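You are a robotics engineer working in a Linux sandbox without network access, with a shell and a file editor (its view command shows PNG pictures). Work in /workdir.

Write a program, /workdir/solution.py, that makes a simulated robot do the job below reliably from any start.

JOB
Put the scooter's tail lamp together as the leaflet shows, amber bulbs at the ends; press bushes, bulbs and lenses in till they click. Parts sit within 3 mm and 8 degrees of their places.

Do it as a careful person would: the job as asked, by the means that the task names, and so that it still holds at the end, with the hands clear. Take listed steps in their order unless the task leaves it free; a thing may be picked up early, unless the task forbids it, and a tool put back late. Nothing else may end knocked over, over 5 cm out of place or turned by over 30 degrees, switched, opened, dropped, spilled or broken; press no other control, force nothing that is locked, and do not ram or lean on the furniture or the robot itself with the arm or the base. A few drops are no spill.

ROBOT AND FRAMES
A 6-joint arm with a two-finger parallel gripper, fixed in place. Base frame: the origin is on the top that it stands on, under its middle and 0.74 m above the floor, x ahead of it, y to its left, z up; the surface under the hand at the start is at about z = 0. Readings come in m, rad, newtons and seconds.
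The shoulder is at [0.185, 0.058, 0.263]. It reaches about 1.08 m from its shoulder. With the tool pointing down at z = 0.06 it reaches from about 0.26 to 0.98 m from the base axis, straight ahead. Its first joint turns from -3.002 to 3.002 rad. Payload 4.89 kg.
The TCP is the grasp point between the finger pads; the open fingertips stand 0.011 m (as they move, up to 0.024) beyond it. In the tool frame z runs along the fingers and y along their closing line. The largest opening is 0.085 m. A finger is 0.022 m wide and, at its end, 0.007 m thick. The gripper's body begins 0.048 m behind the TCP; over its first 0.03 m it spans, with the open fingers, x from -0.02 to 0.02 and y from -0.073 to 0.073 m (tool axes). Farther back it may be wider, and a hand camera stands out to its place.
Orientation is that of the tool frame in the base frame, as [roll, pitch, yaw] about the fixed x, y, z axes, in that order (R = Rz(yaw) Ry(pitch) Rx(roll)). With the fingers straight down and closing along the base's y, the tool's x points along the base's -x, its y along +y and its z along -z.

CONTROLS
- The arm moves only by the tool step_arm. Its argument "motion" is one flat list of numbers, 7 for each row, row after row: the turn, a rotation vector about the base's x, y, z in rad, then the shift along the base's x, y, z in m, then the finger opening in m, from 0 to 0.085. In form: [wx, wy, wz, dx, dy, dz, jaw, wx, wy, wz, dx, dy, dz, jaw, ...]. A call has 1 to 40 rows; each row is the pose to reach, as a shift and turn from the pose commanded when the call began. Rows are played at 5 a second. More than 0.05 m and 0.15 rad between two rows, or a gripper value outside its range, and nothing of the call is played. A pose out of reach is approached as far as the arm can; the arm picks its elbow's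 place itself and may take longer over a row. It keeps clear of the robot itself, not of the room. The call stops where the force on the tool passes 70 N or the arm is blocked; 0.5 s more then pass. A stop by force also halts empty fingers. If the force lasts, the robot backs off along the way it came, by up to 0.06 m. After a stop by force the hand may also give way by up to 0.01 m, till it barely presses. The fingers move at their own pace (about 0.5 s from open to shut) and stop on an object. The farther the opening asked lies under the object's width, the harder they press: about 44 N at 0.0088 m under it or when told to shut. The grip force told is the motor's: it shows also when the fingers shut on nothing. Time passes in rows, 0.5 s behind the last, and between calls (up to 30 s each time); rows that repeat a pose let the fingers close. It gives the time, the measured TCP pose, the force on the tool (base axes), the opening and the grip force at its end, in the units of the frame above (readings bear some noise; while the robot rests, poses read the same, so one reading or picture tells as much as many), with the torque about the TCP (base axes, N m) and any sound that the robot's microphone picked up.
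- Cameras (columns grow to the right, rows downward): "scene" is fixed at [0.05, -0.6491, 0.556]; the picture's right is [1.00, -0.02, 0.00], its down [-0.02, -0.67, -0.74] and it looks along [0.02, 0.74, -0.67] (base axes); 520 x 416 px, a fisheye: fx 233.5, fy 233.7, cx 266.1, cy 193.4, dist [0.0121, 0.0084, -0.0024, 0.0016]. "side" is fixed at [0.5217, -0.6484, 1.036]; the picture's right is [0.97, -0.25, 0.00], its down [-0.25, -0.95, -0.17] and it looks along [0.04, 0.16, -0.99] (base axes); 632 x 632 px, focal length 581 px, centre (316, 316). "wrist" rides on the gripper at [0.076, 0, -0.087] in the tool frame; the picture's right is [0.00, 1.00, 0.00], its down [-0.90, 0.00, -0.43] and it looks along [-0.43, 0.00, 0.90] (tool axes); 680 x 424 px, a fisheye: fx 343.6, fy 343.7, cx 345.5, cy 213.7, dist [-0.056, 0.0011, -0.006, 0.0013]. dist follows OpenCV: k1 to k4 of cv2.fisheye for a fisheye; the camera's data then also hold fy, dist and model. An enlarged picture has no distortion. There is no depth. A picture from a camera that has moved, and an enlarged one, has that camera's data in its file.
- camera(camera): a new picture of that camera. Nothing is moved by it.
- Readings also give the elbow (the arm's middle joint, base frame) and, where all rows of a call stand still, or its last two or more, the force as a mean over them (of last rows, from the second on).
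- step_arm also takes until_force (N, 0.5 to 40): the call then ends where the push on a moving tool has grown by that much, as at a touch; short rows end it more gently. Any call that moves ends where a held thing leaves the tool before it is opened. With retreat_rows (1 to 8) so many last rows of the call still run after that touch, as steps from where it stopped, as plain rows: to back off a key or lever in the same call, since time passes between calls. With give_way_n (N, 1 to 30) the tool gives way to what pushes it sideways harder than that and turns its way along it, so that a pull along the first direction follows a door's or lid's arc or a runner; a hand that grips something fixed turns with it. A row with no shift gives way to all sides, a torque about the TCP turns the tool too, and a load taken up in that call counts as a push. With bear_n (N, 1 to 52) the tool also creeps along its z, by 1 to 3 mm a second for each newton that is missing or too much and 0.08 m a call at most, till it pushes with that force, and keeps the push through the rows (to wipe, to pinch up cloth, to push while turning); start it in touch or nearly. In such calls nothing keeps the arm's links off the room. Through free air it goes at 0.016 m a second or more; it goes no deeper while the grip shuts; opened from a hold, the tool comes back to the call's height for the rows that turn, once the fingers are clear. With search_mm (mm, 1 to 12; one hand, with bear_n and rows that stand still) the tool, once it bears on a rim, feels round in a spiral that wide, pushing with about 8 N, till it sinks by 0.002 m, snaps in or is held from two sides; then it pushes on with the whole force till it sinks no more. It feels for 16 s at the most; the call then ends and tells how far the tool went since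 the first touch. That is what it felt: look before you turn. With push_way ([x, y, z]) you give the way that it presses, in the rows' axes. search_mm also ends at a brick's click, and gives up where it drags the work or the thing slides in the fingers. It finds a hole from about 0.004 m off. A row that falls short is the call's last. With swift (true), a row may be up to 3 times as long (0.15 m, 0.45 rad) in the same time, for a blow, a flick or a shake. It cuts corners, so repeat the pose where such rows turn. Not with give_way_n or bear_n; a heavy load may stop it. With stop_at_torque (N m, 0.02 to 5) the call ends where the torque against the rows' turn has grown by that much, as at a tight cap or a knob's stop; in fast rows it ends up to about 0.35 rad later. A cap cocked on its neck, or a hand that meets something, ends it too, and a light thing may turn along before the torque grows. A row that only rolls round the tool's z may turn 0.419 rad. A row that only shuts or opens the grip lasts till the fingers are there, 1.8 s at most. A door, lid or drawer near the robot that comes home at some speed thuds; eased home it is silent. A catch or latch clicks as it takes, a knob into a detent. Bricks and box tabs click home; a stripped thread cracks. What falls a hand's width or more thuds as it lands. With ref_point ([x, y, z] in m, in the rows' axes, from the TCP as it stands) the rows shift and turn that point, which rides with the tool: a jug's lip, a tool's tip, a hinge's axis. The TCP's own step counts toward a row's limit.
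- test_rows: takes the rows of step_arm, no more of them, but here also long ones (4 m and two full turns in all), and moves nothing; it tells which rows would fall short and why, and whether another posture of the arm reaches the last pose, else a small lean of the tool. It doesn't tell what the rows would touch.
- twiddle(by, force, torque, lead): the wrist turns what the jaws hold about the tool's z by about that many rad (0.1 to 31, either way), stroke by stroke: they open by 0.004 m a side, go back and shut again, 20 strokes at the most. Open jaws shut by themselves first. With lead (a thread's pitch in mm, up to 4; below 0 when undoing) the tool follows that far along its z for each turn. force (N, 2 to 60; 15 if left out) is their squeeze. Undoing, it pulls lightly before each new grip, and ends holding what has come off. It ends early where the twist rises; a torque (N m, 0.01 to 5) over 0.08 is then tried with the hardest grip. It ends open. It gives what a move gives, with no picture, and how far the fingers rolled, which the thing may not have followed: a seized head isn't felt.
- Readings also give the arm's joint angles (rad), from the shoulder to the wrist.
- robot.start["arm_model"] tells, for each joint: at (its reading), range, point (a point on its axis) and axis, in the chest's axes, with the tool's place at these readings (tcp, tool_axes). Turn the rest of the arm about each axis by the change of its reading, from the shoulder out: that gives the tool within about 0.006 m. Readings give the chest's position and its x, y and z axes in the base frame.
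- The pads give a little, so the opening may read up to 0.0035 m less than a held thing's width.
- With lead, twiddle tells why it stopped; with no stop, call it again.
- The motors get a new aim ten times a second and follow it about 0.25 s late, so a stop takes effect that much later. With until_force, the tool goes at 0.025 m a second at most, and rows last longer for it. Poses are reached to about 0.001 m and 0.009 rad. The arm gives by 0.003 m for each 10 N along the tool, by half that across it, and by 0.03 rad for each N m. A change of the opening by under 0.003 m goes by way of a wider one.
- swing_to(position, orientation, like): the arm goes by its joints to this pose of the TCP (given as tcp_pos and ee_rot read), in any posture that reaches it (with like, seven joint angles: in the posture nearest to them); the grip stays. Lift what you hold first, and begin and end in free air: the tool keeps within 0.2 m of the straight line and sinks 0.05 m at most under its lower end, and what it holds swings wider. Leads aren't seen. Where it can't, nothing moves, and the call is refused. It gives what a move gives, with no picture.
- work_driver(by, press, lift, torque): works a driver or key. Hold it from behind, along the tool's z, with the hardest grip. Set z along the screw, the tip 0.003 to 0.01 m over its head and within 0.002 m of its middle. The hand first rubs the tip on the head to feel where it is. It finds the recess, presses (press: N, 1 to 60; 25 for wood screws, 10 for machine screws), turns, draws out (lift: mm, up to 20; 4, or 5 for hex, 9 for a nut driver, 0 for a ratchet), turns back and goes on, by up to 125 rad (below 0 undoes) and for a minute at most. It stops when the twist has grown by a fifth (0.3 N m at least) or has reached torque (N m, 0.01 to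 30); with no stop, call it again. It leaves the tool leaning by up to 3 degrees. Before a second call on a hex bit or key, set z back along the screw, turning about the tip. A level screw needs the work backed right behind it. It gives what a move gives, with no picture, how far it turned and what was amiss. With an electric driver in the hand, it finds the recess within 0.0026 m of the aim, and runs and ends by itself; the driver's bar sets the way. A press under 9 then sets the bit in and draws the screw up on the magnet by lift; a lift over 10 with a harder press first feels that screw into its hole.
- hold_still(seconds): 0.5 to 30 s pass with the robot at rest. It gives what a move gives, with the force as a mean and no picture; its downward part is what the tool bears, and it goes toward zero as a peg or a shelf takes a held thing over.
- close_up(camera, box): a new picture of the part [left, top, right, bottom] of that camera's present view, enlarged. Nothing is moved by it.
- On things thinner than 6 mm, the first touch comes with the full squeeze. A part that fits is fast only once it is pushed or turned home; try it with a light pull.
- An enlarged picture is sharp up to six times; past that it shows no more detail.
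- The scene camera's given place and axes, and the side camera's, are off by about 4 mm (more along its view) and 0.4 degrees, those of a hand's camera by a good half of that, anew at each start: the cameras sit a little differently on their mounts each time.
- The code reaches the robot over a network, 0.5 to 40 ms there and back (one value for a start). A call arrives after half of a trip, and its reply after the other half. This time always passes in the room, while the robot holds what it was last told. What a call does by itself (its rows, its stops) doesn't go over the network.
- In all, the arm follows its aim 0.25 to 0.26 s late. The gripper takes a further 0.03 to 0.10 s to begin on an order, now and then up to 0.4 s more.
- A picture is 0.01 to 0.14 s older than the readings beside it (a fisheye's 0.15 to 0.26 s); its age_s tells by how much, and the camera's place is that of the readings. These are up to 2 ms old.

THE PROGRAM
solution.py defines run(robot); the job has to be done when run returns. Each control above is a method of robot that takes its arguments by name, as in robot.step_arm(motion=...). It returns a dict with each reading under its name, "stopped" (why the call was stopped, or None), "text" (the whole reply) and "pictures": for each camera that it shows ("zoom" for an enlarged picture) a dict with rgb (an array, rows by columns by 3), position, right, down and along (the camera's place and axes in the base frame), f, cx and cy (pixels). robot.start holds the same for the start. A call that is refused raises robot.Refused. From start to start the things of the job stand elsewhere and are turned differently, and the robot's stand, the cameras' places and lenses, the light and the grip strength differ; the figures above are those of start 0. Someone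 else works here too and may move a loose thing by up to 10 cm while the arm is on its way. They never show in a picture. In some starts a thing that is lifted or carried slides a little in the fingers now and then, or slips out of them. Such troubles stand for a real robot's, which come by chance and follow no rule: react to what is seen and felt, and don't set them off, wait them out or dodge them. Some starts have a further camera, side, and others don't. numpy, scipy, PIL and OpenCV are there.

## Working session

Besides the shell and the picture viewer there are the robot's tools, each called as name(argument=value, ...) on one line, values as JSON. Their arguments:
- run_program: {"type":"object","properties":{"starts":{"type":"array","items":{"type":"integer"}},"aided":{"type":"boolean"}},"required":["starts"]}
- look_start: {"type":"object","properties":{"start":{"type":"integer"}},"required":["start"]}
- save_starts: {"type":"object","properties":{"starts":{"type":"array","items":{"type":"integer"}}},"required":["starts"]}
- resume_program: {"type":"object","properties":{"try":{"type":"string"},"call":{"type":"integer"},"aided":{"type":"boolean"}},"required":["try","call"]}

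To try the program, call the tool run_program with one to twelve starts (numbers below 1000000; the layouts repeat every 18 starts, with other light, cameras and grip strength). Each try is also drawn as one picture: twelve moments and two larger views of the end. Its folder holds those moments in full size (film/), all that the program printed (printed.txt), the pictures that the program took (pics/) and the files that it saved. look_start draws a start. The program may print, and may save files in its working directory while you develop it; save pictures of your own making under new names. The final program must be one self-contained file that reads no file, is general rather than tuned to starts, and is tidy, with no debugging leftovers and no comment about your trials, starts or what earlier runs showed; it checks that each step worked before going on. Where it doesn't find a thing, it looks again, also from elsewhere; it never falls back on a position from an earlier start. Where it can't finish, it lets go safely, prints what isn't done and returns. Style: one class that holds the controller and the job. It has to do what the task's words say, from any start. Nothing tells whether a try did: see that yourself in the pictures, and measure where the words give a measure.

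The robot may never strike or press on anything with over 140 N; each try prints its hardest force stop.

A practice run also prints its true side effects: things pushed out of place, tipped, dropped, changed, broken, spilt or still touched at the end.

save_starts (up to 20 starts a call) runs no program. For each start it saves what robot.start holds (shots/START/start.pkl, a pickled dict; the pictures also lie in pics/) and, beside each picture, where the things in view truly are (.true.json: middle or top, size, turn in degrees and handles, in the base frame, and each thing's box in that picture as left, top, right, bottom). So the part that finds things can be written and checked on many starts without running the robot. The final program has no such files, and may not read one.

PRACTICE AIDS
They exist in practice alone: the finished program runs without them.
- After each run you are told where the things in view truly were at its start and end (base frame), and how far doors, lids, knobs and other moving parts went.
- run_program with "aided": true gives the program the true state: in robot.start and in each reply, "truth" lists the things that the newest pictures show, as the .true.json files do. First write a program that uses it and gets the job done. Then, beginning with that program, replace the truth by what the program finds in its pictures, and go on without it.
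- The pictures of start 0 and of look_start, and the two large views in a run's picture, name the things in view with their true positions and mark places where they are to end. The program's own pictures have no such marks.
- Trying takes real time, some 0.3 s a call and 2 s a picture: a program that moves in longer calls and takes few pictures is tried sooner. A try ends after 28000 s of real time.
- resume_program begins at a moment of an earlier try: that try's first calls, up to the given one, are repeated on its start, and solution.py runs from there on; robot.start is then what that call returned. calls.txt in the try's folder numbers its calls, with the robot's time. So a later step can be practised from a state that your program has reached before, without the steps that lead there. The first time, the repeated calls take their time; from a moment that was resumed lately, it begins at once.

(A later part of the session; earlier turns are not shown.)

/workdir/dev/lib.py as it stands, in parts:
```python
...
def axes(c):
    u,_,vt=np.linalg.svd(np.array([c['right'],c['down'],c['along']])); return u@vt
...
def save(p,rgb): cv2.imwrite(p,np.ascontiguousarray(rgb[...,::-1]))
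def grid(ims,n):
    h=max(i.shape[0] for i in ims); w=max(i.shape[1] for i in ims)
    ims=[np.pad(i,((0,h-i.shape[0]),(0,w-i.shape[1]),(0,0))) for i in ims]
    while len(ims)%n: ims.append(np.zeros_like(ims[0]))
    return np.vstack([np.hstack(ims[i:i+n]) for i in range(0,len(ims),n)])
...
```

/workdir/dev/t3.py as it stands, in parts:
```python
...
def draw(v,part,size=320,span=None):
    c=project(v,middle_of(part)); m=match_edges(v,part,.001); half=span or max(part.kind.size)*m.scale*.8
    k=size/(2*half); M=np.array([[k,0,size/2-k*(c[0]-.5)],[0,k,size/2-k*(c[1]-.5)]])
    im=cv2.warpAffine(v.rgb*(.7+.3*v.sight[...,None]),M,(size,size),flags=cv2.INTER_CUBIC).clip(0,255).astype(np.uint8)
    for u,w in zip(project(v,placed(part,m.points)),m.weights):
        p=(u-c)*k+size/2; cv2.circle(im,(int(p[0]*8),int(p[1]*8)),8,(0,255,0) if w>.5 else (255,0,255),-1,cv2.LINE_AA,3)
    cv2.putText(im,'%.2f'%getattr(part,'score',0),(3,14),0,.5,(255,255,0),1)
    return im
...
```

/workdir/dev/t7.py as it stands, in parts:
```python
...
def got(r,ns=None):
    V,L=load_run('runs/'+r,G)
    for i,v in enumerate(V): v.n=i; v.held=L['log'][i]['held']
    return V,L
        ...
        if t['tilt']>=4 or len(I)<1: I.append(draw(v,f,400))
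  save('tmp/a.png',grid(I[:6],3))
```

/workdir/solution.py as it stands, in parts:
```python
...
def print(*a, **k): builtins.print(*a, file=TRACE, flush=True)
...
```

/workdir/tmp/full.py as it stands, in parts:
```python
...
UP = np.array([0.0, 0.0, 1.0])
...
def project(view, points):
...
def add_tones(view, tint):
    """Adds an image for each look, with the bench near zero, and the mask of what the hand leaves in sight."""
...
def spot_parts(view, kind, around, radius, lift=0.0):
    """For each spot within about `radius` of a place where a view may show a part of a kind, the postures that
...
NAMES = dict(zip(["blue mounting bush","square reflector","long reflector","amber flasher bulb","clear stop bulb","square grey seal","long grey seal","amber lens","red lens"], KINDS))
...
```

run_program(starts=[0,3,7,15], aided=true)

```text
start 0: the program ran to its end; ended at 740 s after 563 calls; force stops 0; side effects: none; picture: runs/024_start0/film.png
truly, at the start (base frame, m): square reflector middle [0.46, -0.466, 0.012], turned -14.0 degrees; square grey seal middle [0.505, -0.056, 0.011], turned -14.0 degrees; long reflector middle [0.393, -0.214, 0.012], turned -109.0 degrees; long grey seal middle [0.68, -0.22, 0.011], turned -36.0 degrees; square reflector middle [0.351, -0.344, 0.012], turned 4.0 degrees; square grey seal middle [0.554, -0.138, 0.011], turned -43.0 degrees; amber lens middle [0.683, -0.668, 0.014], turned -165.0 degrees; amber flasher bulb middle [0.496, -0.203, 0.017], turned -151.0 degrees; red lens middle [0.739, -0.507, 0.014], turned -34.0 degrees; clear stop bulb middle [0.625, -0.426, 0.017], turned -146.0 degrees; clear stop bulb middle [0.443, -0.293, 0.017], turned -49.0 degrees; amber lens middle [0.562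, -0.583, 0.014], turned -76.0 degrees; amber flasher bulb middle [0.542, -0.429, 0.023], turned -49.0 degrees; blue mounting bush middle [0.806, -0.317, 0.009], turned 121.0 degrees; blue mounting bush middle [0.822, -0.498, 0.009], turned -174.0 degrees; bulb holder block middle [0.526, -0.41, 0.009], turned -49.0 degrees
truly, at the end (base frame, m): square reflector middle [0.628, -0.423, 0.021], turned -43.0 degrees; square grey seal middle [0.505, -0.056, 0.011], turned -14.0 degrees; long reflector middle [0.393, -0.214, 0.012], turned -109.0 degrees; long grey seal middle [0.681, -0.22, 0.011], turned -36.0 degrees; square reflector middle [0.557, -0.276, 0.032], turned 45.0 degrees; square grey seal middle [0.554, -0.138, 0.011], turned -43.0 degrees; amber lens middle [0.683, -0.668, 0.014], turned -165.0 degrees; amber flasher bulb middle [0.496, -0.203, 0.017], turned -151.0 degrees; red lens middle [0.739, -0.507, 0.014], turned -34.0 degrees; clear stop bulb middle [0.604, -0.468, 0.008], turned 39.0 degrees; clear stop bulb middle [0.443, -0.293, 0.017], turned -49.0 degrees; amber lens middle [0.562, -0.583, 0.014], turned -76.0 degrees; amber flasher bulb middle [0.542, -0.429, 0.023], turned -49.0 degrees; blue mounting bush middle [0.603, -0.256, 0.024], turned 151.0 degrees; blue mounting bush middle [0.691, -0.344, 0.024], turned 105.0 degrees; tall brass nut middle [0.306, 0.115, 0.006], turned -45.0 degrees

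start 3: the program ran to its end; ended at 630 s after 585 calls; force stops 0; side effects: none; picture: runs/024_start3/film.png
truly, at the start (base frame, m): square reflector middle [0.504, -0.141, 0.012], turned -148.0 degrees; square grey seal middle [0.439, -0.084, 0.011], turned -77.0 degrees; long reflector middle [0.441, -0.209, 0.012], turned 46.0 degrees; long grey seal middle [0.747, -0.229, 0.011], turned -43.0 degrees; square reflector middle [0.336, -0.212, 0.012], turned 25.0 degrees; square grey seal middle [0.621, -0.09, 0.011], turned -70.0 degrees; amber lens middle [0.727, -0.455, 0.014], turned -53.0 degrees; amber flasher bulb middle [0.499, -0.259, 0.017], turned 166.0 degrees; red lens middle [0.855, -0.485, 0.014], turned 162.0 degrees; clear stop bulb middle [0.618, -0.5, 0.017], turned -16.0 degrees; clear stop bulb middle [0.463, -0.359, 0.017], turned 38.0 degrees; amber lens middle [0.534, -0.621, 0.014], turned 154.0 degrees; amber flasher bulb middle [0.552, -0.479, 0.017], turned -92.0 degrees; blue mounting bush middle [0.579, -0.428, 0.009], turned -67.0 degrees; blue mounting bush middle [0.824, -0.389, 0.009], turned 32.0 degrees; black pickup middle [0.437, 0.055, 0.014], turned -37.0 degrees
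truly, at the end (base frame, m): square reflector middle [0.707, -0.355, 0.032], turned -135.0 degrees; square grey seal middle [0.439, -0.084, 0.011], turned -77.0 degrees; long reflector middle [0.535, -0.259, 0.021], turned 123.0 degrees; long grey seal middle [0.747, -0.229, 0.011], turned -43.0 degrees; square reflector middle [0.592, -0.241, 0.032], turned 44.0 degrees; square grey seal middle [0.621, -0.09, 0.011], turned -70.0 degrees; amber lens middle [0.727, -0.455, 0.014], turned -53.0 degrees; amber flasher bulb middle [0.475, -0.284, 0.007], turned 140.0 degrees; red lens middle [0.855, -0.485, 0.014], turned 162.0 degrees; clear stop bulb middle [0.618, -0.5, 0.017], turned -16.0 degrees; clear stop bulb middle [0.463, -0.359, 0.017], turned 38.0 degrees; amber lens middle [0.534, -0.621, 0.014], turned 154.0 degrees; amber flasher bulb middle [0.552, -0.479, 0.017], turned -92.0 degrees; blue mounting bush middle [0.726, -0.309, 0.024], turned -32.0 degrees; blue mounting bush middle [0.639, -0.221, 0.024], turned 32.0 degrees; bush holder middle [0.872, -0.358, 0.007], turned -45.0 degrees

start 7: the program ran to its end; ended at 626 s after 524 calls; force stops 0; side effects: none; picture: runs/024_start7/film.png
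truly, at the start (base frame, m): square reflector middle [0.39, 0.032, 0.012], turned -97.0 degrees; square grey seal middle [0.366, 0.338, 0.011], turned -25.0 degrees; long reflector middle [0.374, 0.21, 0.012], turned 129.0 degrees; long grey seal middle [0.582, 0.367, 0.011], turned -3.0 degrees; square reflector middle [0.551, 0.061, 0.012], turned -102.0 degrees; square grey seal middle [0.481, 0.373, 0.011], turned 4.0 degrees; amber lens middle [0.691, 0.045, 0.014], turned 52.0 degrees; amber flasher bulb middle [0.484, 0.132, 0.017], turned -73.0 degrees; red lens middle [0.869, 0.167, 0.014], turned 64.0 degrees; clear stop bulb middle [0.695, 0.148, 0.023], turned 0.0 degrees; clear stop bulb middle [0.498, -0.009, 0.017], turned 117.0 degrees; amber lens middle [0.82, 0.291, 0.014], turned -164.0 degrees; amber flasher bulb middle [0.643, 0.19, 0.017], turned -150.0 degrees; blue mounting bush middle [0.791, 0.225, 0.009], turned 180.0 degrees; blue mounting bush middle [0.938, 0.418, 0.009], turned 102.0 degrees; seal rest middle [0.366, 0.338, 0.005], turned -25.0 degrees
truly, at the end (base frame, m): square reflector middle [0.539, 0.248, 0.032], turned -90.0 degrees; square grey seal middle [0.366, 0.338, 0.011], turned -25.0 degrees; long reflector middle [0.374, 0.21, 0.012], turned 129.0 degrees; long grey seal middle [0.582, 0.367, 0.011], turned -3.0 degrees; square reflector middle [0.616, 0.144, 0.029], turned -96.0 degrees; square grey seal middle [0.481, 0.373, 0.011], turned 4.0 degrees; amber lens middle [0.691, 0.045, 0.014], turned 52.0 degrees; amber flasher bulb middle [0.484, 0.132, 0.017], turned -73.0 degrees; red lens middle [0.869, 0.167, 0.014], turned 64.0 degrees; clear stop bulb middle [0.695, 0.148, 0.023], turned 0.0 degrees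; clear stop bulb middle [0.498, -0.009, 0.017], turned 117.0 degrees; amber lens middle [0.82, 0.291, 0.014], turned -164.0 degrees; amber flasher bulb middle [0.643, 0.19, 0.017], turned -150.0 degrees; blue mounting bush middle [0.558, 0.295, 0.024], turned -61.0 degrees; blue mounting bush middle [0.682, 0.295, 0.024], turned 66.0 degrees; bush holder middle [0.82, 0.363, 0.007], turned 0.0 degrees

start 15: the program ran to its end; ended at 559 s after 554 calls; force stops 0; side effects: none; picture: runs/024_start15/film.png
truly, at the start (base frame, m): square reflector middle [0.394, -0.167, 0.012], turned -88.0 degrees; square grey seal middle [0.554, -0.113, 0.011], turned -48.0 degrees; long reflector middle [0.48, -0.252, 0.012], turned -93.0 degrees; long grey seal middle [0.7, -0.242, 0.011], turned -45.0 degrees; square reflector middle [0.353, -0.386, 0.012], turned -50.0 degrees; square grey seal middle [0.619, -0.169, 0.011], turned -46.0 degrees; amber lens middle [0.777, -0.343, 0.014], turned -97.0 degrees; amber flasher bulb middle [0.555, -0.361, 0.017], turned 17.0 degrees; red lens middle [0.825, -0.503, 0.014], turned -78.0 degrees; clear stop bulb middle [0.647, -0.538, 0.017], turned 135.0 degrees; clear stop bulb middle [0.471, -0.481, 0.017], turned 43.0 degrees; amber lens middle [0.735, -0.666, 0.014], turned -4.0 degrees; amber flasher bulb middle [0.673, -0.593, 0.017], turned 81.0 degrees; blue mounting bush middle [0.617, -0.413, 0.009], turned -172.0 degrees; blue mounting bush middle [0.602, -0.59, 0.009], turned 60.0 degrees; seal rest middle [0.554, -0.113, 0.005], turned -48.0 degrees
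truly, at the end (base frame, m): square reflector middle [0.592, -0.312, 0.032], turned -45.0 degrees; square grey seal middle [0.554, -0.113, 0.011], turned -48.0 degrees; long reflector middle [0.649, -0.369, 0.032], turned -45.0 degrees; long grey seal middle [0.701, -0.241, 0.011], turned -44.0 degrees; square reflector middle [0.707, -0.426, 0.032], turned -45.0 degrees; square grey seal middle [0.619, -0.169, 0.011], turned -46.0 degrees; amber lens middle [0.779, -0.344, 0.014], turned -98.0 degrees; amber flasher bulb middle [0.523, -0.349, 0.008], turned 66.0 degrees; red lens middle [0.825, -0.503, 0.014], turned -78.0 degrees; clear stop bulb middle [0.647, -0.538, 0.017], turned 135.0 degrees; clear stop bulb middle [0.471, -0.481, 0.017], turned 43.0 degrees; amber lens middle [0.735, -0.666, 0.014], turned -4.0 degrees; amber flasher bulb middle [0.592, -0.312, 0.04], turned 20.0 degrees; blue mounting bush middle [0.726, -0.38, 0.024], turned 14.0 degrees; blue mounting bush middle [0.639, -0.292, 0.024], turned 45.0 degrees; bulb holder block middle [0.578, -0.44, 0.009], turned -45.0 degrees
```

```bash
cd /workdir; for s in 0 3 7 15; do echo "### $s"; grep -vE "pregrasp|  grip|inhand|call|touched|falls short" runs/024_start$s/trace.txt | cut -c1-135 | uniq | head -48; done
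```

```text
### 0
LAMP [ 0.6137 -0.3332  0.0001] -45.32 [ 0.4  2.5 -0.5 -2.  -4.8  3.3] 0.5 6
FOUND [] 15
== blue bush -0.062 93.8
   examined [27, 28] [263.5  32.4   9. ] z [-0. -0.  1.] [0.97 0.96]  err [-0.2  0.2  0.1] tilt 0
  grasp [0.263 0.032 0.034 4.189 0.    0.   ] 0.03 0.0097 0.1
  DROPPED blue bush at [82. 41. 57.] 0.0116
blue bush: it slipped out of the fingers; trying again
   examined [30, 31] [123.3 147.6   9. ] z [-0.  0.  1.] [0.99 0.9 ]  err [-0.4 -0.5  0.1] tilt 0
  grasp [0.123 0.148 0.034 4.189 0.    0.   ] 0.03 0.006 0.07
  search 2 from [ 0.4 -0.  10.1] to [ 0.2 -0.7 -0.1] 1 [-1.3, -0.6, 0.8] 0.018 stopped in row 8: it sank and 
== blue bush 0.062 148.2
   examined [39, 40] [225.4  23.4   8.7] z [ 0. -0. -1.] [0.98 0.98]  err [-0.2 -0.1 -0.2] tilt 180
  grasp [0.223 0.031 0.027 4.974 0.35  0.   ] 0.03 0.0006 9.27
  DROPPED blue bush at [-43.  90.  57.] 0.0116
blue bush: it slipped out of the fingers; trying again
   examined [45, 46] [-17.4 153.7  13.3] z [ 0.   -0.23  0.97] [0.96 0.76]  err [ 0.3  2.2 -6.6] tilt 163
  grasp [-0.017  0.153  0.038  6.021  0.     0.   ] 0.03 0.0009 1.79
  search 2 from [-0.2  0.6 11. ] to [-0.8 -0.   0.9] 1 [-0.6, -0.9, 9.5] 0.0174 None
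  search 2 from [-0.8 -0.   0.9] to [0.8 0.5 0.9] 1 [0.4, 2.3, 6.4] 0.0174 None
  search 4 from [-0.1  0.4 11.1] to [-0.6 -1.3  0.6] 1 [1.7, -1.3, 8.7] 0.0174 None
  search 4 from [-0.6 -1.3  0.6] to [0.3 1.5 0.8] 1 [0.7, 1.5, 7.6] 0.0174 None
  search 6 from [ 0.   0.2 11.2] to [5.6 5.3 0.5] 1 [0.4, 2.2, 7.8] 0.0174 None
  search 6 from [5.6 5.3 0.5] to [11.7  4.2  0.4] 1 [0.9, 2.5, 8.4] 0.0174 None
blue bush: it would not go in; trying again
  set down at [ 0.101  0.12   0.035  4.712 -0.042  0.   ]
   examined [52, 53] [ 98.8 121.9   8.7] z [-0. -0. -1.] [0.97 0.96]  err [-1.   0.8 -0.2] tilt 180
  grasp [0.092 0.126 0.027 5.76  0.35  0.   ] 0.03 0.0006 9.36
  set down at [-0.352  0.161  0.025  0.    -0.915 -0.   ]
   examined [56, 57] [-359.1  161.5    8.6] z [-0.88  0.    0.48] [0.85 0.89]  err [-0.5  0.5  0.7] tilt 61
  grasp [-0.367  0.162  0.032  6.278  0.2    0.   ] 0.03 0.0059 1.32
  set down at [-0.365  0.153  0.027  5.76  -0.873  0.   ]
   examined [60, 61] [-379.   161.8    9. ] z [-0. -0.  1.] [0.99 0.99]  err [0.1 0.2 0.1] tilt 0
  grasp [-0.379  0.162  0.034  0.     0.     0.   ] 0.03 0.0097 0.0
     [422 s]  stopped in row 8: the held thing left the tool; the commande 0.0108
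blue bush: it slipped out of the fingers; trying again
   examined [64, 65] [-377.6  160.3    9. ] z [-0. -0.  1.] [0.99 0.99]  err [0.1 0.2 0.1] tilt 0
  grasp [-0.378  0.16   0.034  0.     0.     0.   ] 0.03 0.0097 0.0
  search 2 from [-0.  -0.  10.6] to [0.1 1.2 2.6] 2 [-0.6, -0.6, 0.8] 0.0173 stopped in row 8: it sank and 
== square reflector -0.081 457.2
   examined [68, 69] [ -14.4 -202.6   12.1] z [-0. -0.  1.] [0.99 0.99]  err [-0.7  0.1  0.2] tilt 0
  grasp [-0.014 -0.203  0.041  3.675  0.     0.   ] 0.06 0.0181 0.05
  DROPPED square reflector at [ -24. -173.   50.] 0.0425
square reflector: it slipped out of the fingers; trying again
   examined [71, 72] [-177.4 -194.2   12. ] z [ 0. -0.  1.] [0.99 1.  ]  err [-0.3  0.2  0.1] tilt 0
  grasp [-0.177 -0.194  0.041  5.564  0.     0.   ] 0.06 0.019 0.01
  lowered to [-0.1  0.3 13.8] [0.2, 0.3, 0.6]
  search 2 from [-0.1  0.3 13.8] to [-0.  -0.3  1.6] 2 [-0.4, -0.6, 1.0] 0.0467 stopped in row 8: it sank and 
   seat [75, 76] [-81.2  -0.1  32. ] z [0. 0. 1.] [1. 1.] moved [-0.2 -0.1  0. ] err [-0.7 -0.   0.1] tilt 0
### 3
LAMP [ 0.6493 -0.2979 -0.0003] -45.17 [ 1.1  0.5  1.  -4.4 -0.1  7.4] 0.49 6
FOUND [('amber bulb', np.float64(0.58)), ('clear bulb', np.float64(0.51))] 18
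== blue bush -0.062 105.2
   examined [35, 36] [  42.5 -141.8    9. ] z [ 0. -0.  1.] [0.98 0.99]  err [-0.2 -0.2 -0.3] tilt 0
  grasp [ 0.043 -0.142  0.034  1.047  0.     0.   ] 0.03 0.007 0.0
  DROPPED blue bush at [-60.  46.  47.] 0.0112
blue bush: it slipped out of the fingers; trying again
   seat [38, 39] [-62.7  48.6  24.2] z [-0.    0.01  1.  ] [0.24 0.04] moved [-0.7  1.6  0.2] err [  72.3 -128.9   14.9] tilt 180
   examined [40, 41] [187.8  59.6   9. ] z [-0. -0.  1.] [0.97 0.96]  err [ 0.1 -0.1 -0.3] tilt 0
  grasp [0.188 0.06  0.034 1.571 0.    0.   ] 0.03 0.0097 0.0
  search 2 from [ 0.1  0.6 11.7] to [-0.  -0.3  0. ] 1 [0.2, 0.4, 1.1] 0.018 stopped in row 8: it sank and 
== blue bush 0.062 162.7
   examined [46, 47] [-135.5  177.7    8.7] z [ 0.  0. -1.] [0.98 0.98]  err [-0.5  0.2 -0.6] tilt 180
  grasp [-0.136  0.17   0.027  1.571  0.35   0.   ] 0.03 0.0006 9.35
  DROPPED blue bush at [-238.  115.   47.] 0.0116
blue bush: it slipped out of the fingers; trying again
   examined [51, 52] [-250.5   94.6    8.7] z [-0.  0. -1.] [0.98 0.96]  err [-0.5  0.2 -0.6] tilt 180
  grasp [-0.252  0.087  0.027  1.309  0.35   0.   ] 0.03 0.0006 9.28
  set down at [-0.263  0.087  0.025  2.094 -0.921  0.   ]
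   examined [55, 56] [-257.3   79.9    8.6] z [ 0.44 -0.76  0.48] [0.86 0.87]  err [0.4 0.4 0.3] tilt 61
  grasp [-0.253  0.073  0.032  2.098  0.2    0.   ] 0.03 0.0059 1.35
  set down at [-0.274  0.089  0.027  2.618 -0.874 -0.   ]
   examined [59, 60] [-258.8   80.5    9. ] z [ 0. -0.  1.] [0.99 0.99]  err [-0.3  0.2 -0.3] tilt 0
  grasp [-0.259  0.08   0.034  2.356  0.     0.   ] 0.03 0.0097 0.0
  search 2 from [-0.5 -0.5 10.8] to [-0.2  0.3 -0.1] 2 [-0.3, 0.8, -0.3] 0.018 stopped in row 8: it sank and 
== square reflector -0.081 295.4
   examined [63, 64] [-214.     7.3   12.1] z [0. 0. 1.] [0.99 0.99]  err [-0.3 -0.3 -0.3] tilt 0
  grasp [-0.214  0.007  0.041  1.337  0.     0.   ] 0.06 0.0105 0.03
  DROPPED square reflector at [-147.    3.   53.] 0.0419
square reflector: it slipped out of the fingers; trying again
   examined [66, 67] [-282.2 -161.7   12.1] z [-0. -0.  1.] [0.99 0.97]  err [-0.4 -0.  -0.2] tilt 0
  grasp [-0.282 -0.162  0.041  5.933  0.     0.   ] 0.06 0.0191 0.06
  lowered to [-0.4  0.6 14.2] [0.6, -0.6, 0.4]
  search 2 from [-0.4  0.6 14.2] to [-0.1 -0.9  1.2] 2 [0.6, -0.5, 0.1] 0.0465 stopped in row 8: it sank and 
   seat [70, 71] [-81.1  -0.5  32.2] z [ 0. -0.  1.] [1. 1.] moved [-0.1 -0.5  0.2] err [-0.4 -0.  -0.1] tilt 0
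== square reflector 0.081 362.1
   examined [73, 74] [-181.4    4.4   12.1] z [-0. -0.  1.] [0.99 0.99]  err [-0.2 -0.5 -0.2] tilt 0
  grasp [-0.181  0.004  0.041  5.687  0.     0.   ] 0.06 0.0091 0.06
  DROPPED square reflector at [-71.   4.  59.] 0.042
square reflector: it slipped out of the fingers; trying again
   examined NONE [76, 77]
   examined [79, 80] [-179.     2.1   12.1] z [ 0. -0.  1.] [0.97 0.99]  err [-0.7  0.1 -0.2] tilt 0
  grasp [-0.179  0.002  0.041  5.697  0.     0.   ] 0.06 0.0068 0.03
  lowered to [-0.3 -0.9 14.2] [-0.4, -0.8, 0.2]
  search 2 from [-0.3 -0.9 14.2] to [-0.2  0.2  1.4] 2 [-0.4, 0.3, -0.4] 0.0469 stopped in row 8: it sank and 
   seat [83, 84] [80.8  0.5 32.1] z [-0. -0.  1.] [1.   0.99] moved [-0.2  0.5  0.1] err [-0.4 -0.2 -0.2] tilt 0
== long reflector 0 428.4
   examined [85, 86] [-209.8  -85.1   12.1] z [0. 0. 1.] [0.98 0.99]  err [ 0.  -0.  -0.3] tilt 0
### 7
LAMP [0.6203 0.2483 0.0001] -0.0 [1.4 1.1 2.7 3.6 1.  0.4] 0.49 6
FOUND [('amber bulb', np.float64(0.63))] 16
== blue bush -0.062 100.1
   examined [29, 30] [318.9 169.7   9. ] z [-0. -0.  1.] [0.88 0.87]  err [ 1.2 -0.1  0.1] tilt 0
  grasp [0.309 0.17  0.033 0.    0.35  0.   ] 0.03 0.0059 1.21
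  DROPPED blue bush at [249. 155.  33.] 0.0105
blue bush: it slipped out of the fingers; trying again
   examined [33, 34] [170.8 -23.7   9. ] z [-0.  0.  1.] [0.98 0.92]  err [ 0.1 -0.3  0.1] tilt 0
  grasp [ 0.171 -0.024  0.034  5.76   0.     0.   ] 0.03 0.0073 0.0
  search 2 from [ 0.1 -0.3 11.7] to [-0.1  0.2 -0.1] 1 [0.3, -0.6, 0.7] 0.0173 stopped in row 8: it sank and 
== blue bush 0.062 155.6
   examined [48, 49] [287.9 196.    8.7] z [ 0.  0. -1.] [0.9  0.97]  err [ 0.2  0.3 -0.2] tilt 180
  grasp [0.28  0.196 0.027 0.    0.35  0.   ] 0.03 0.0006 9.47
  DROPPED blue bush at [257. 184.  91.] 0.0103
blue bush: it slipped out of the fingers; trying again
   examined [53, 54] [283.2 180.    8.7] z [ 0.  0. -1.] [0.96 0.87]  err [ 0.5  0.3 -0.2] tilt 180
  grasp [0.276 0.18  0.027 0.    0.35  0.   ] 0.03 0.0006 9.29
  set down at [-0.179  0.041  0.03   0.     0.351  0.002]
   examined [57, 58] [-171.2   41.5    8.7] z [ 0. -0. -1.] [0.99 0.98]  err [ 0.1 -0.2 -0.2] tilt 180
  grasp [-0.179  0.041  0.027  0.     0.35   0.   ] 0.03 0.0006 9.27
  set down at [-0.179  0.035  0.024  4.712 -0.921 -0.   ]
   examined [61, 62] [-180.2   42.     8.6] z [0.14 0.87 0.48] [0.87 0.86]  err [0.1 0.4 0.7] tilt 61
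  grasp [-0.179  0.05   0.032  4.552  0.2    0.   ] 0.03 0.0059 1.36
  set down at [-0.187  0.027  0.028  4.189 -0.878  0.   ]
   examined [65, 66] [-177.9   40.5    9. ] z [-0.  0.  1.] [0.99 0.99]  err [ 0.4 -0.2  0.1] tilt 0
  grasp [-0.178  0.04   0.034  4.451  0.     0.   ] 0.03 0.0097 0.0
  search 2 from [-0.4  0.3 11.6] to [-0.  -0.4  0.3] 2 [0.3, 0.0, 0.5] 0.0173 stopped in row 8: it sank and 
== square reflector -0.081 364.2
   examined [69, 70] [ -69.  -187.5   12.1] z [0. 0. 1.] [0.98 1.  ]  err [ 0.3 -0.2  0.1] tilt 0
  grasp [-0.069 -0.188  0.041  6.064  0.     0.   ] 0.06 0.0155 0.03
  DROPPED square reflector at [-76. -75.  52.] 0.0419
square reflector: it slipped out of the fingers; trying again
   examined [72, 73] [-229.8 -216.3   12.1] z [ 0. -0.  1.] [0.99 1.  ]  err [0.4 0.1 0.1] tilt 0
  grasp [-0.23  -0.216  0.041  6.162  0.     0.   ] 0.06 0.0087 0.04
  lowered to [ 0.8  0.9 14.1] [-0.6, 0.0, 0.5]
  search 2 from [ 0.8  0.9 14.1] to [0.2 0.3 0.3] 2 [0.5, 0.2, 0.5] 0.0471 stopped in row 8: it sank and 
   seat [76, 77] [-81.5   0.   32.2] z [0. 0. 1.] [1. 1.] moved [-0.5  0.   0.2] err [-0.2  0.4  0.2] tilt 0
== square reflector 0.081 425.9
   examined [79, 80] [ -57.1 -171.5   12. ] z [0. 0. 1.] [0.97 1.  ]  err [ 0.1 -0.2  0.1] tilt 0
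  grasp [-0.057 -0.171  0.041  6.103  0.     0.   ] 0.06 0.019 0.01
  DROPPED square reflector at [ 58. -29.  61.] 0.0422
square reflector: it slipped out of the fingers; trying again
   examined NONE [82, 83]
   examined NONE [103, 104]
   examined NONE [105, 106]
   examined NONE [107, 108]
Stopped: no square reflector was found. Not in place: square reflector, long reflector, amber bulb, amber bulb, clear bulb, clear bulb,
CPU 140 s, 258 moves, 125 pictures
### 15
LAMP [ 0.6494 -0.3689 -0.0015] -45.04 [-0.2 -1.4  1.9 -2.8 -1.9 -1.5] 0.5 6
FOUND [('clear bulb', np.float64(0.5))] 17
== blue bush -0.062 90.7
   examined [26, 27] [  7.7 -53.6   9. ] z [-0.  0.  1.] [0.95 0.95]  err [-0.7  0.5 -1.5] tilt 0
  grasp [ 0.008 -0.056  0.034  4.712  0.     0.   ] 0.03 0.0054 0.6
  DROPPED blue bush at [-62.  49.  36.] 0.0107
blue bush: it slipped out of the fingers; trying again
   seat [29, 30] [-60.   49.1  26.2] z [0.06 0.06 1.  ] [0.22 0.17] moved [2.  2.1 2.2] err [-76.8 -41.   15.7] tilt 90
   examined [31, 32] [ 123.7 -190.     9. ] z [-0. -0.  1.] [0.94 0.94]  err [ 0.7 -0.2 -1.5] tilt 0
  grasp [ 0.124 -0.19   0.034  4.974  0.     0.   ] 0.03 0.0097 0.0
  search 2 from [-0.5 -0.3 11.8] to [-0.2 -0.6  0. ] 1 [-0.1, -0.6, -0.3] 0.0171 stopped in row 8: it sank and 
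== blue bush 0.062 152.4
   examined [36, 37] [16.9 90.7  9. ] z [ 0.41 -0.91 -0.01] [0.81 0.79]  err [ 0.2  0.6 -1.4] tilt 90
  grasp [ 0.019  0.087  0.03  -1.143  0.     0.   ] 0.025 0.0035 6.02
  DROPPED blue bush at [  21. -148.   67.] 0.0108
blue bush: it slipped out of the fingers; trying again
   examined [41, 42] [117.8 -53.5   9. ] z [ 0.59 -0.81 -0.01] [0.82 0.87]  err [-0.1 -0.1 -1.4] tilt 90
  grasp [ 0.127 -0.066  0.026 -0.943 -0.7    0.   ] 0.03 0.0007 3.74
  set down at [ 0.089 -0.164  0.026  4.189  0.877 -0.   ]
   examined [45, 46] [  81.9 -177.7    9. ] z [-0. -0.  1.] [0.97 0.97]  err [-0.1  0.8 -1.5] tilt 0
  grasp [ 0.082 -0.178  0.034  4.974  0.     0.   ] 0.03 0.0097 0.0
  search 2 from [ 0.1  0.3 11.2] to [-0.2 -0.1 -0.1] 2 [0.5, -0.1, 0.2] 0.0175 stopped in row 8: it sank and 
== square reflector -0.081 242.5
   examined [49, 50] [-197.6 -221.3   12.2] z [ 0.   -0.01  1.  ] [0.99 0.97]  err [-0.3  0.6 -1.3] tilt 0
  grasp [-0.198 -0.221  0.041  6.203  0.     0.   ] 0.06 0.0167 0.07
  DROPPED square reflector at [-114.  -62.   55.] 0.0424
square reflector: it slipped out of the fingers; trying again
   examined [52, 53] [-323.6  -37.5   12.1] z [ 0. -0.  1.] [0.98 0.98]  err [-0.3  0.6 -1.3] tilt 0
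  grasp [-0.324 -0.038  0.041  5.533  0.     0.   ] 0.06 0.0191 0.08
  lowered to [ 0.1 -0.1  2.7] [0.1, 0.4, -0.4]
   seat [56, 57] [-81.5  -0.1  32.2] z [0. 0. 1.] [1. 1.] moved [-0.5 -0.1  0.2] err [-0.7  0.4 -1.2] tilt 0
== square reflector 0.081 301.9
   examined NONE [59, 60]
   examined [62, 63] [-231.9 -112.2   12.1] z [ 0.01 -0.    1.  ] [0.97 0.99]  err [-0.6  0.8 -1.3] tilt 0
  grasp [-0.232 -0.112  0.041  6.149  0.     0.   ] 0.06 0.012 0.01
  DROPPED square reflector at [-128.  -75.   60.] 0.0424
square reflector: it slipped out of the fingers; trying again
   examined [65, 66] [-191.4  -50.    12.1] z [-0. -0.  1.] [0.75 0.71]  err [37.1 58.8 -1.4] tilt 0
   examined [67, 68] [-215.3  -23.2   12.2] z [0. 0. 1.] [0.74 0.74]  err [13.2 85.5 -1.3] tilt 0
  grasp [-0.215 -0.023  0.041  0.731  0.     0.   ] 0.06 0.0192 0.07
square reflector: it slipped out of the fingers; trying again
   examined [71, 72] [-229.1 -109.1   12.1] z [ 0. -0.  1.] [0.99 0.96]  err [-0.6 -0.4 -1.4] tilt 0
  grasp [-0.229 -0.109  0.041  6.152  0.     0.   ] 0.06 0.0066 0.07
  lowered to [-0.2 -0.6  4.1] [0.2, 0.2, -0.1]
   seat [75, 76] [80.2  0.3 32.2] z [ 0.01 -0.    1.  ] [1.   0.99] moved [-0.8  0.3  0.2] err [-1.  -0.  -1.2] tilt 0
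== long reflector 0 385.9
   examined [77, 78] [-202.   -37.5   12.2] z [ 0. -0.  1.] [0.98 0.94]  err [-0.3  0.5 -1.2] tilt 0
  grasp [-0.202 -0.038  0.041  5.448  0.     0.   ] 0.06 0.0192 0.06
```

```bash
cd /workdir; for s in 0 3 15; do echo "### $s"; grep -vE "pregrasp|  grip|inhand|call|touched|falls short" runs/024_start$s/trace.txt | cut -c1-135 | uniq | tail -n +49 | head -50; done; grep -B8 -A3 "held thing left" runs/024_start0/trace.txt | cut -c1-150
```

```text
### 0
== square reflector 0.081 525.0
   examined [81, 82] [  -0.9 -182.6   12. ] z [ 0. -0.  1.] [0.98 0.99]  err [0.2 0.2 0.2] tilt 0
  grasp [-0.001 -0.183  0.041  0.049  0.     0.   ] 0.06 0.0133 0.02
  DROPPED square reflector at [80.  1. 55.] 0.0422
square reflector: it slipped out of the fingers; trying again
   seat [84, 85] [82.  -0.4 36.1] z [0.06 0.   1.  ] [0.49 0.32] moved [ 1.  -0.4  4.1] err [ 8.1 52.6 15.2] tilt 43
   examined NONE [86, 87]
   examined NONE [107, 108]
   examined NONE [109, 110]
   examined NONE [111, 112]
Stopped: no square reflector was found. Not in place: square reflector, long reflector, amber bulb, amber bulb, clear bulb, clear bulb,
CPU 138 s, 287 moves, 129 pictures
### 3
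  grasp [-0.21  -0.085  0.041  4.734  0.     0.   ] 0.06 0.0169 0.13
  DROPPED long reflector at [-54. -20.  61.] 0.0419
long reflector: it slipped out of the fingers; trying again
   examined NONE [88, 89]
   examined NONE [109, 110]
   examined NONE [111, 112]
   examined NONE [113, 114]
Stopped: no long reflector was found. Not in place: long reflector, amber bulb, amber bulb, clear bulb, clear bulb, square seal, square
CPU 122 s, 284 moves, 131 pictures
### 15
  DROPPED long reflector at [-84. -15.  60.] 0.0427
long reflector: it slipped out of the fingers; trying again
   examined [80, 81] [-158.3  -33.5   12.2] z [-0. -0.  1.] [0.97 0.96]  err [-0.4  0.3 -1.3] tilt 0
   examined [82, 83] [-158.6  -33.7   12.2] z [ 0. -0.  1.] [0.97 0.95]  err [-0.7 -0.  -1.3] tilt 0
  grasp [-0.16  -0.032  0.041  5.261  0.     0.   ] 0.06 0.0058 0.44
  lowered to [ 0.   0.5 14.2] [0.0, 0.2, -0.4]
  search 2 from [ 0.   0.5 14.2] to [-0.4 -0.5  2. ] 2 [0.3, 0.9, 0.5] 0.0469 stopped in row 8: it sank and 
   seat [86, 87] [-0.9 -0.5 32.4] z [ 0.01 -0.    1.  ] [0.99 0.98] moved [-0.9 -0.5  0.4] err [-0.7 -0.1 -1.1] tilt 0
== amber bulb -0.081 445.6
   examined [88, 89] [-72.1 -61.1  16.5] z [-0. -0.  1.] [0.96 0.76]  err [ 0.2  0.1 -2. ] tilt 0
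  grasp [-0.072 -0.061  0.042  1.309  0.     0.   ] 0.03 0.0085 0.13
  DROPPED amber bulb at [-75. -49.  66.] 0.0118
amber bulb: it slipped out of the fingers; trying again
   examined [91, 92] [ 175.2 -142.3   16.5] z [0. 0. 1.] [0.97 0.92]  err [-0.1 -0.6 -2. ] tilt 0
  grasp [ 0.175 -0.142  0.045  1.047  0.     0.   ] 0.03 0.0025 1.72
  search 2 from [ 0.2  0.3 13.3] to [ 0.3 -0.5  0.1] 3 [-0.2, 0.1, 1.9] 0.0171 stopped in row 8: it sank and 
== amber bulb 0.081 494.8
   examined NONE [95, 96]
   examined NONE [101, 102]
   examined NONE [104, 105]
   examined NONE [107, 108]
   examined NONE [109, 110]
   examined NONE [111, 112]
   examined NONE [114, 115]
Stopped: no amber bulb was found. Not in place: amber bulb, clear bulb, clear bulb, square seal, square seal, long seal, amber lens, am
CPU 80 s, 297 moves, 117 pictures
  grip [ 0.2  0.  -0.3] 0.0172 26.0 held [-2.9  0.1 24.1]
   inhand 59 | 0.89 [0.1 0.1 0. ] [0. 0. 0.] | 0.88 [-0.3  0.1  0.8] [0.  1.4 0. ] err [-0.2 -0.1  1.2] tilt 61
  set down at [-0.365  0.153  0.027  5.76  -0.873  0.   ]
  touched [1.  0.2 0.7] [0.5, 0.1, 0.9]
   examined [60, 61] [-379.   161.8    9. ] z [-0. -0.  1.] [0.99 0.99]  err [0.1 0.2 0.1] tilt 0
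  grasp [-0.379  0.162  0.034  0.     0.     0.   ] 0.03 0.0097 0.0
   pregrasp [62] [-378.6  161.9    9. ] z [-0. -0.  1.] [0.99] moved [0.4 0.1 0. ] err [0.5 0.3 0.1] tilt 0
  grip [-0.1 -0.3 -0.6] 0.0175 25.9 held [-0.   0.5 24.6]
     [422 s]  stopped in row 8: the held thing left the tool; the commande 0.0108
blue bush: it slipped out of the fingers; trying again
   examined [64, 65] [-377.6  160.3    9. ] z [-0. -0.  1.] [0.99 0.99]  err [0.1 0.2 0.1] tilt 0
  grasp [-0.378  0.16   0.034  0.     0.     0.   ] 0.03 0.0097 0.0
```

```bash
cd /workdir; grep -h -B5 -A3 "slipped" runs/016_start12/trace.txt runs/016_start5/trace.txt | cut -c1-170; grep -n "42[0-3]\.[0-9]" runs/024_start0/calls.txt | cut -c1-120 | head; python3 - <<'E'
import sys; sys.path.insert(0,'dev')
from t7 import *
I=[]
for r,ns,name in [('024_start0',(84,86),'square reflector'),('024_start3',(88,89),'long reflector'),('024_start7',(82,83),'square reflector'),('024_start15',(95,96),'amber flasher bulb'),('024_start15',(65,67),'square reflector'),('024_start0',(45,46),'blue mounting bush')]:
    V,L=got(r)
    for n in ns:
        v=V[n]; im=cv2.resize(v.rgb.astype(np.uint8),(300,300),interpolation=cv2.INTER_AREA); cv2.putText(im,r[4:]+' '+str(n),(3,14),0,.5,(0,255,0),1); I.append(im)
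    print(r,[((t['p']*1e3).round().tolist(),t['tilt']) for t in v.truth if t['name']==name])
save('tmp/a.png',grid(I,4))
E
```

```text
== long reflector 0 207.3
   examined [43, 44] [-289.  -174.8   12.2] z [ 0.01 -0.    1.  ] [0.97 0.96]  err [ 0.1 -0.6  0.2] tilt 0
  grasp [-0.288 -0.173  0.041  5.991  0.    -0.1  ] 0.06 0.0058
   pregrasp [45] [-289.  -174.6   12.2] z [ 0.01 -0.    1.  ] [0.97] moved [0.  0.2 0. ] err [ 0.1 -0.4  0.2] tilt 0
  grip [ 0.4 -0.4  1.4] 0.0425 3.0 held [ 0.6  1.3 30. ]
long reflector: it slipped out of the fingers; trying again
   examined [47, 48] [-289.9 -177.9   12.1] z [ 0. -0.  1.] [0.97 0.97]  err [-0.1 -0.2  0.1] tilt 0
  grasp [-0.29  -0.178  0.041  5.99   0.     0.   ] 0.06 0.0191
   pregrasp [49] [-289.8 -178.    12.1] z [ 0. -0.  1.] [0.99] moved [ 0.1 -0.1  0. ] err [-0.  -0.2  0.1] tilt 0
--
   pregrasp [52] [-176.6 -300.5   12.2] z [ 0.   -0.01  1.  ] [0.93] moved [ 0.6 -0.9  0. ] err [ 0.1 -1.3 -0.3] tilt 0
  grip [-0.8  0.3  0.5] 0.047 14.4 held [ 4.5  0.6 28.2]
   inhand 53 | 0.89 [-0.9 -0.  -0. ] [-0.  0.  0.] | 0.91 [-1.  -0.1  0.1] [-0.  -0.   0.1] err [-0.2  0.3 -0.1] tilt 0
  set down at [-0.144 -0.17   0.038  5.236  0.505 -0.   ]
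     [277 s]  stopped in row 6: the held thing left the tool; the commande 0.0423
square reflector: it slipped out of the fingers; trying again
   examined [55, 56] [-162.6 -264.    12.2] z [ 0.   -0.01  1.  ] [0.96 0.8 ]  err [-0.8 -0.8 -0.3] tilt 0
  grasp [-0.164 -0.258  0.04   4.992  0.35   0.   ] 0.06 0.0156
   pregrasp [57] [-162.5 -264.2   12.2] z [ 0.   -0.01  1.  ] [0.96] moved [ 0.1 -0.2  0. ] err [-0.7 -1.  -0.3] tilt 0
288:288 422.0 s step_arm
289:289 422.3 s test_rows
290:290 423.0 s step_arm
024_start0 [([74.0, -53.0, 21.0], 43), ([-81.0, -0.0, 32.0], 0)]
024_start3 [([-108.0, -54.0, 21.0], 57)]
024_start7 [([-81.0, -0.0, 32.0], 0), ([-4.0, -104.0, 29.0], 0)]
024_start15 [([-103.0, -75.0, 9.0], 91), ([-81.0, -0.0, 41.0], 0)]
024_start15 [([-81.0, -0.0, 33.0], 0), ([-228.0, -109.0, 13.0], 0)]
024_start0 [([-62.0, 47.0, 24.0], 0), ([-18.0, 152.0, 20.0], 163)]
```

View /workdir/tmp/a.png

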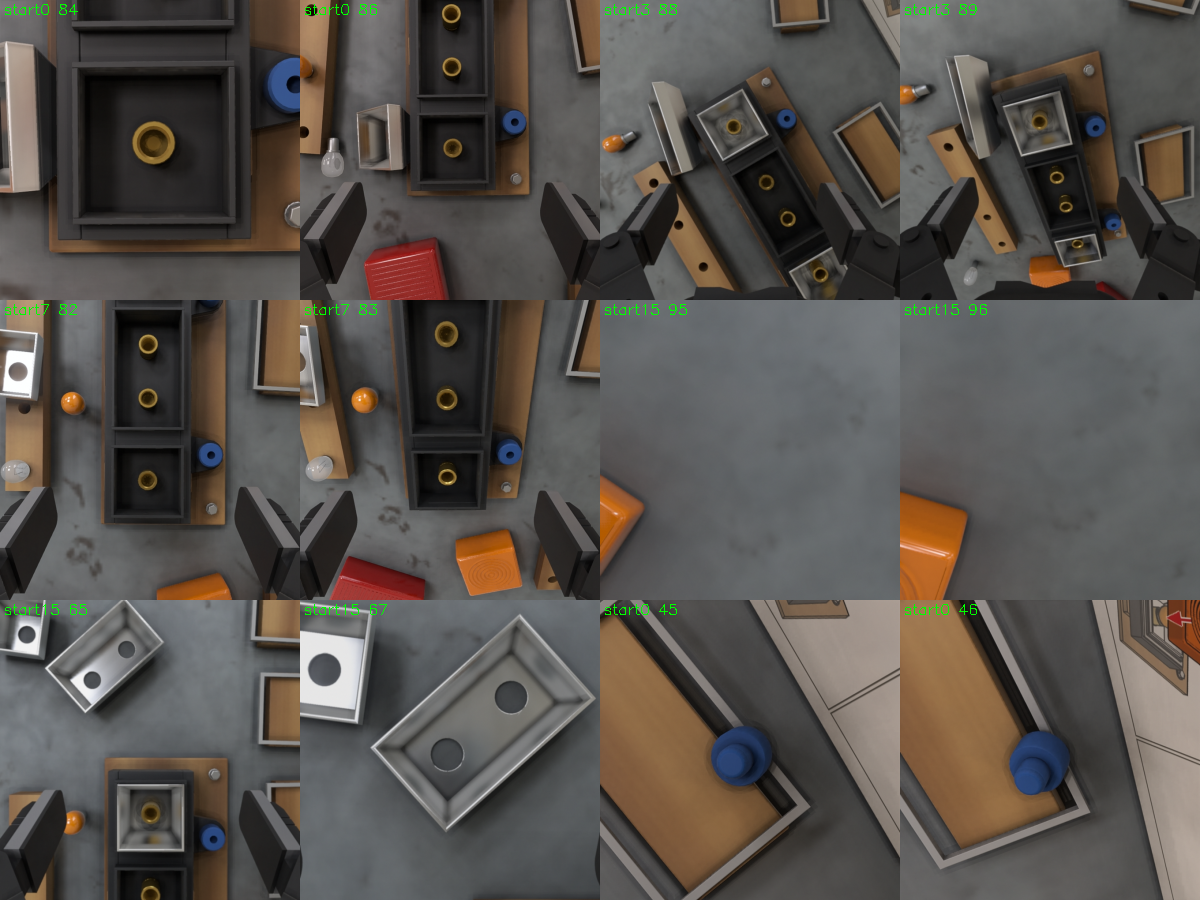

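```bash
cd /workdir; cat > dev/t15.py <<'E'
import sys; sys.path.insert(0,'dev')
from t7 import *
I=[]
for r in ('024_start15','024_start3','024_start0'):
    V,L=got(r); C=[]
    for v in V[1:]:
        for t in v.truth:
            if 'bulb' in t['name'] and 'block' not in t['name'] and t['tilt']>60:
                c=project(v,t['p']); sc=v.f[0]/((t['p']-v.position)@v.axes[2])
                if (c>30).all() and (c<v.rgb.shape[0]-30).all() and v.dist is None: C.append((sc,v,t))
    C.sort(key=lambda c:-c[0])
    for sc,v,t in C[:6]:
        add_tones(v,L['tint']); k=NAMES[t['name']]
        F=spot_parts(v,k,t['p'],.02)
        print(r,v.n,t['name'],round(sc),t['tilt'],(t['p']*1e3).round(),[[(round(float(p.score),2),p.axes[:,2].round(1).tolist()) for p in f[:3]] for f in F])
        I.append(draw(v,F[0][0] if F else Record(kind=k,position=t['p']-UP*.0165,axes=np.eye(3)),200))
save('tmp/a.png',grid(I,6))
E
python3 dev/t15.py
```

```text
024_start15 102 amber flasher bulb 6946 91 [-103.  -75.    9.] [[(0.71, [1.0, 0.2, 0.2]), (0.6, [0.9, 0.3, 0.2]), (0.59, [-0.8, -0.5, 0.2])]]
024_start15 104 amber flasher bulb 6940 91 [-103.  -75.    9.] [[(0.69, [1.0, 0.2, 0.2]), (0.66, [-0.9, -0.4, 0.2]), (0.65, [0.9, 0.3, 0.2])]]
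024_start15 101 amber flasher bulb 6932 91 [-103.  -75.    9.] [[(0.65, [1.0, 0.2, 0.2]), (0.61, [0.9, 0.4, 0.2]), (0.53, [0.0, -0.0, 1.0])]]
024_start15 105 amber flasher bulb 6889 91 [-103.  -75.    9.] [[(0.67, [1.0, 0.2, 0.2]), (0.65, [0.9, 0.3, 0.2]), (0.6, [-1.0, -0.3, 0.2])]]
024_start15 115 amber flasher bulb 6676 91 [-103.  -75.    9.] [[(0.71, [1.0, 0.2, 0.2]), (0.68, [0.9, 0.3, 0.2]), (0.66, [-0.9, -0.3, 0.2])]]
024_start15 114 amber flasher bulb 6606 91 [-103.  -75.    9.] [[(0.65, [1.0, 0.2, 0.2]), (0.6, [0.9, 0.4, 0.2]), (0.54, [-0.0, 0.0, 1.0])]]
024_start3 110 amber flasher bulb 2415 79 [-133. -114.    7.] [[(0.8, [-0.1, 1.0, 0.2]), (0.65, [-0.0, -0.0, 1.0]), (0.69, [-0.1, -1.0, 0.2])]]
024_start3 111 amber flasher bulb 2139 79 [-133. -114.    7.] [[(0.79, [-0.1, -1.0, 0.2]), (0.7, [0.2, 1.0, 0.2]), (0.67, [0.4, 0.9, 0.2])]]
024_start3 109 amber flasher bulb 2116 79 [-133. -114.    7.] [[(0.77, [0.1, 1.0, 0.2]), (0.77, [-0.1, -1.0, 0.2]), (0.67, [-0.3, -1.0, 0.2])]]
024_start3 88 amber flasher bulb 2110 79 [-133. -114.    7.] [[(0.82, [-0.1, -1.0, 0.2]), (0.7, [-0.2, -1.0, 0.2]), (0.67, [0.0, 1.0, 0.2])]]
024_start3 115 amber flasher bulb 1462 79 [-133. -114.    7.] [[(0.75, [-0.1, -1.0, 0.2]), (0.7, [0.5, 0.8, 0.2]), (0.69, [0.2, 1.0, 0.2])]]
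024_start3 119 amber flasher bulb 1462 79 [-133. -114.    7.] [[(0.87, [0.0, -1.0, 0.2]), (0.82, [-0.1, 1.0, 0.2]), (0.74, [0.3, -0.9, 0.2])]]
024_start0 86 clear stop bulb 2643 84 [  89. -102.    8.] [[(0.8, [-1.0, 0.1, 0.2]), (0.76, [1.0, 0.1, 0.2]), (0.74, [-1.0, 0.2, 0.2])]]
024_start0 111 clear stop bulb 2642 84 [  89. -102.    8.] [[(0.76, [-1.0, 0.1, 0.2]), (0.72, [1.0, 0.1, 0.2]), (0.54, [0.0, 0.0, 1.0])]]
024_start0 87 clear stop bulb 2623 84 [  89. -102.    8.] [[(0.84, [-1.0, 0.1, 0.2]), (0.77, [1.0, 0.0, 0.2]), (0.63, [-0.0, -0.0, 1.0])]]
024_start0 110 clear stop bulb 2340 84 [  89. -102.    8.] []
024_start0 112 clear stop bulb 2253 84 [  89. -102.    8.] [[(0.78, [-1.0, 0.2, 0.2]), (0.77, [1.0, 0.1, 0.2]), (0.76, [-0.9, 0.4, 0.2])]]
024_start0 114 clear stop bulb 1454 84 [  89. -102.    8.] [[(0.85, [-1.0, -0.0, 0.2]), (0.75, [1.0, 0.0, 0.2]), (0.62, [0.0, -0.0, 1.0])]]
```

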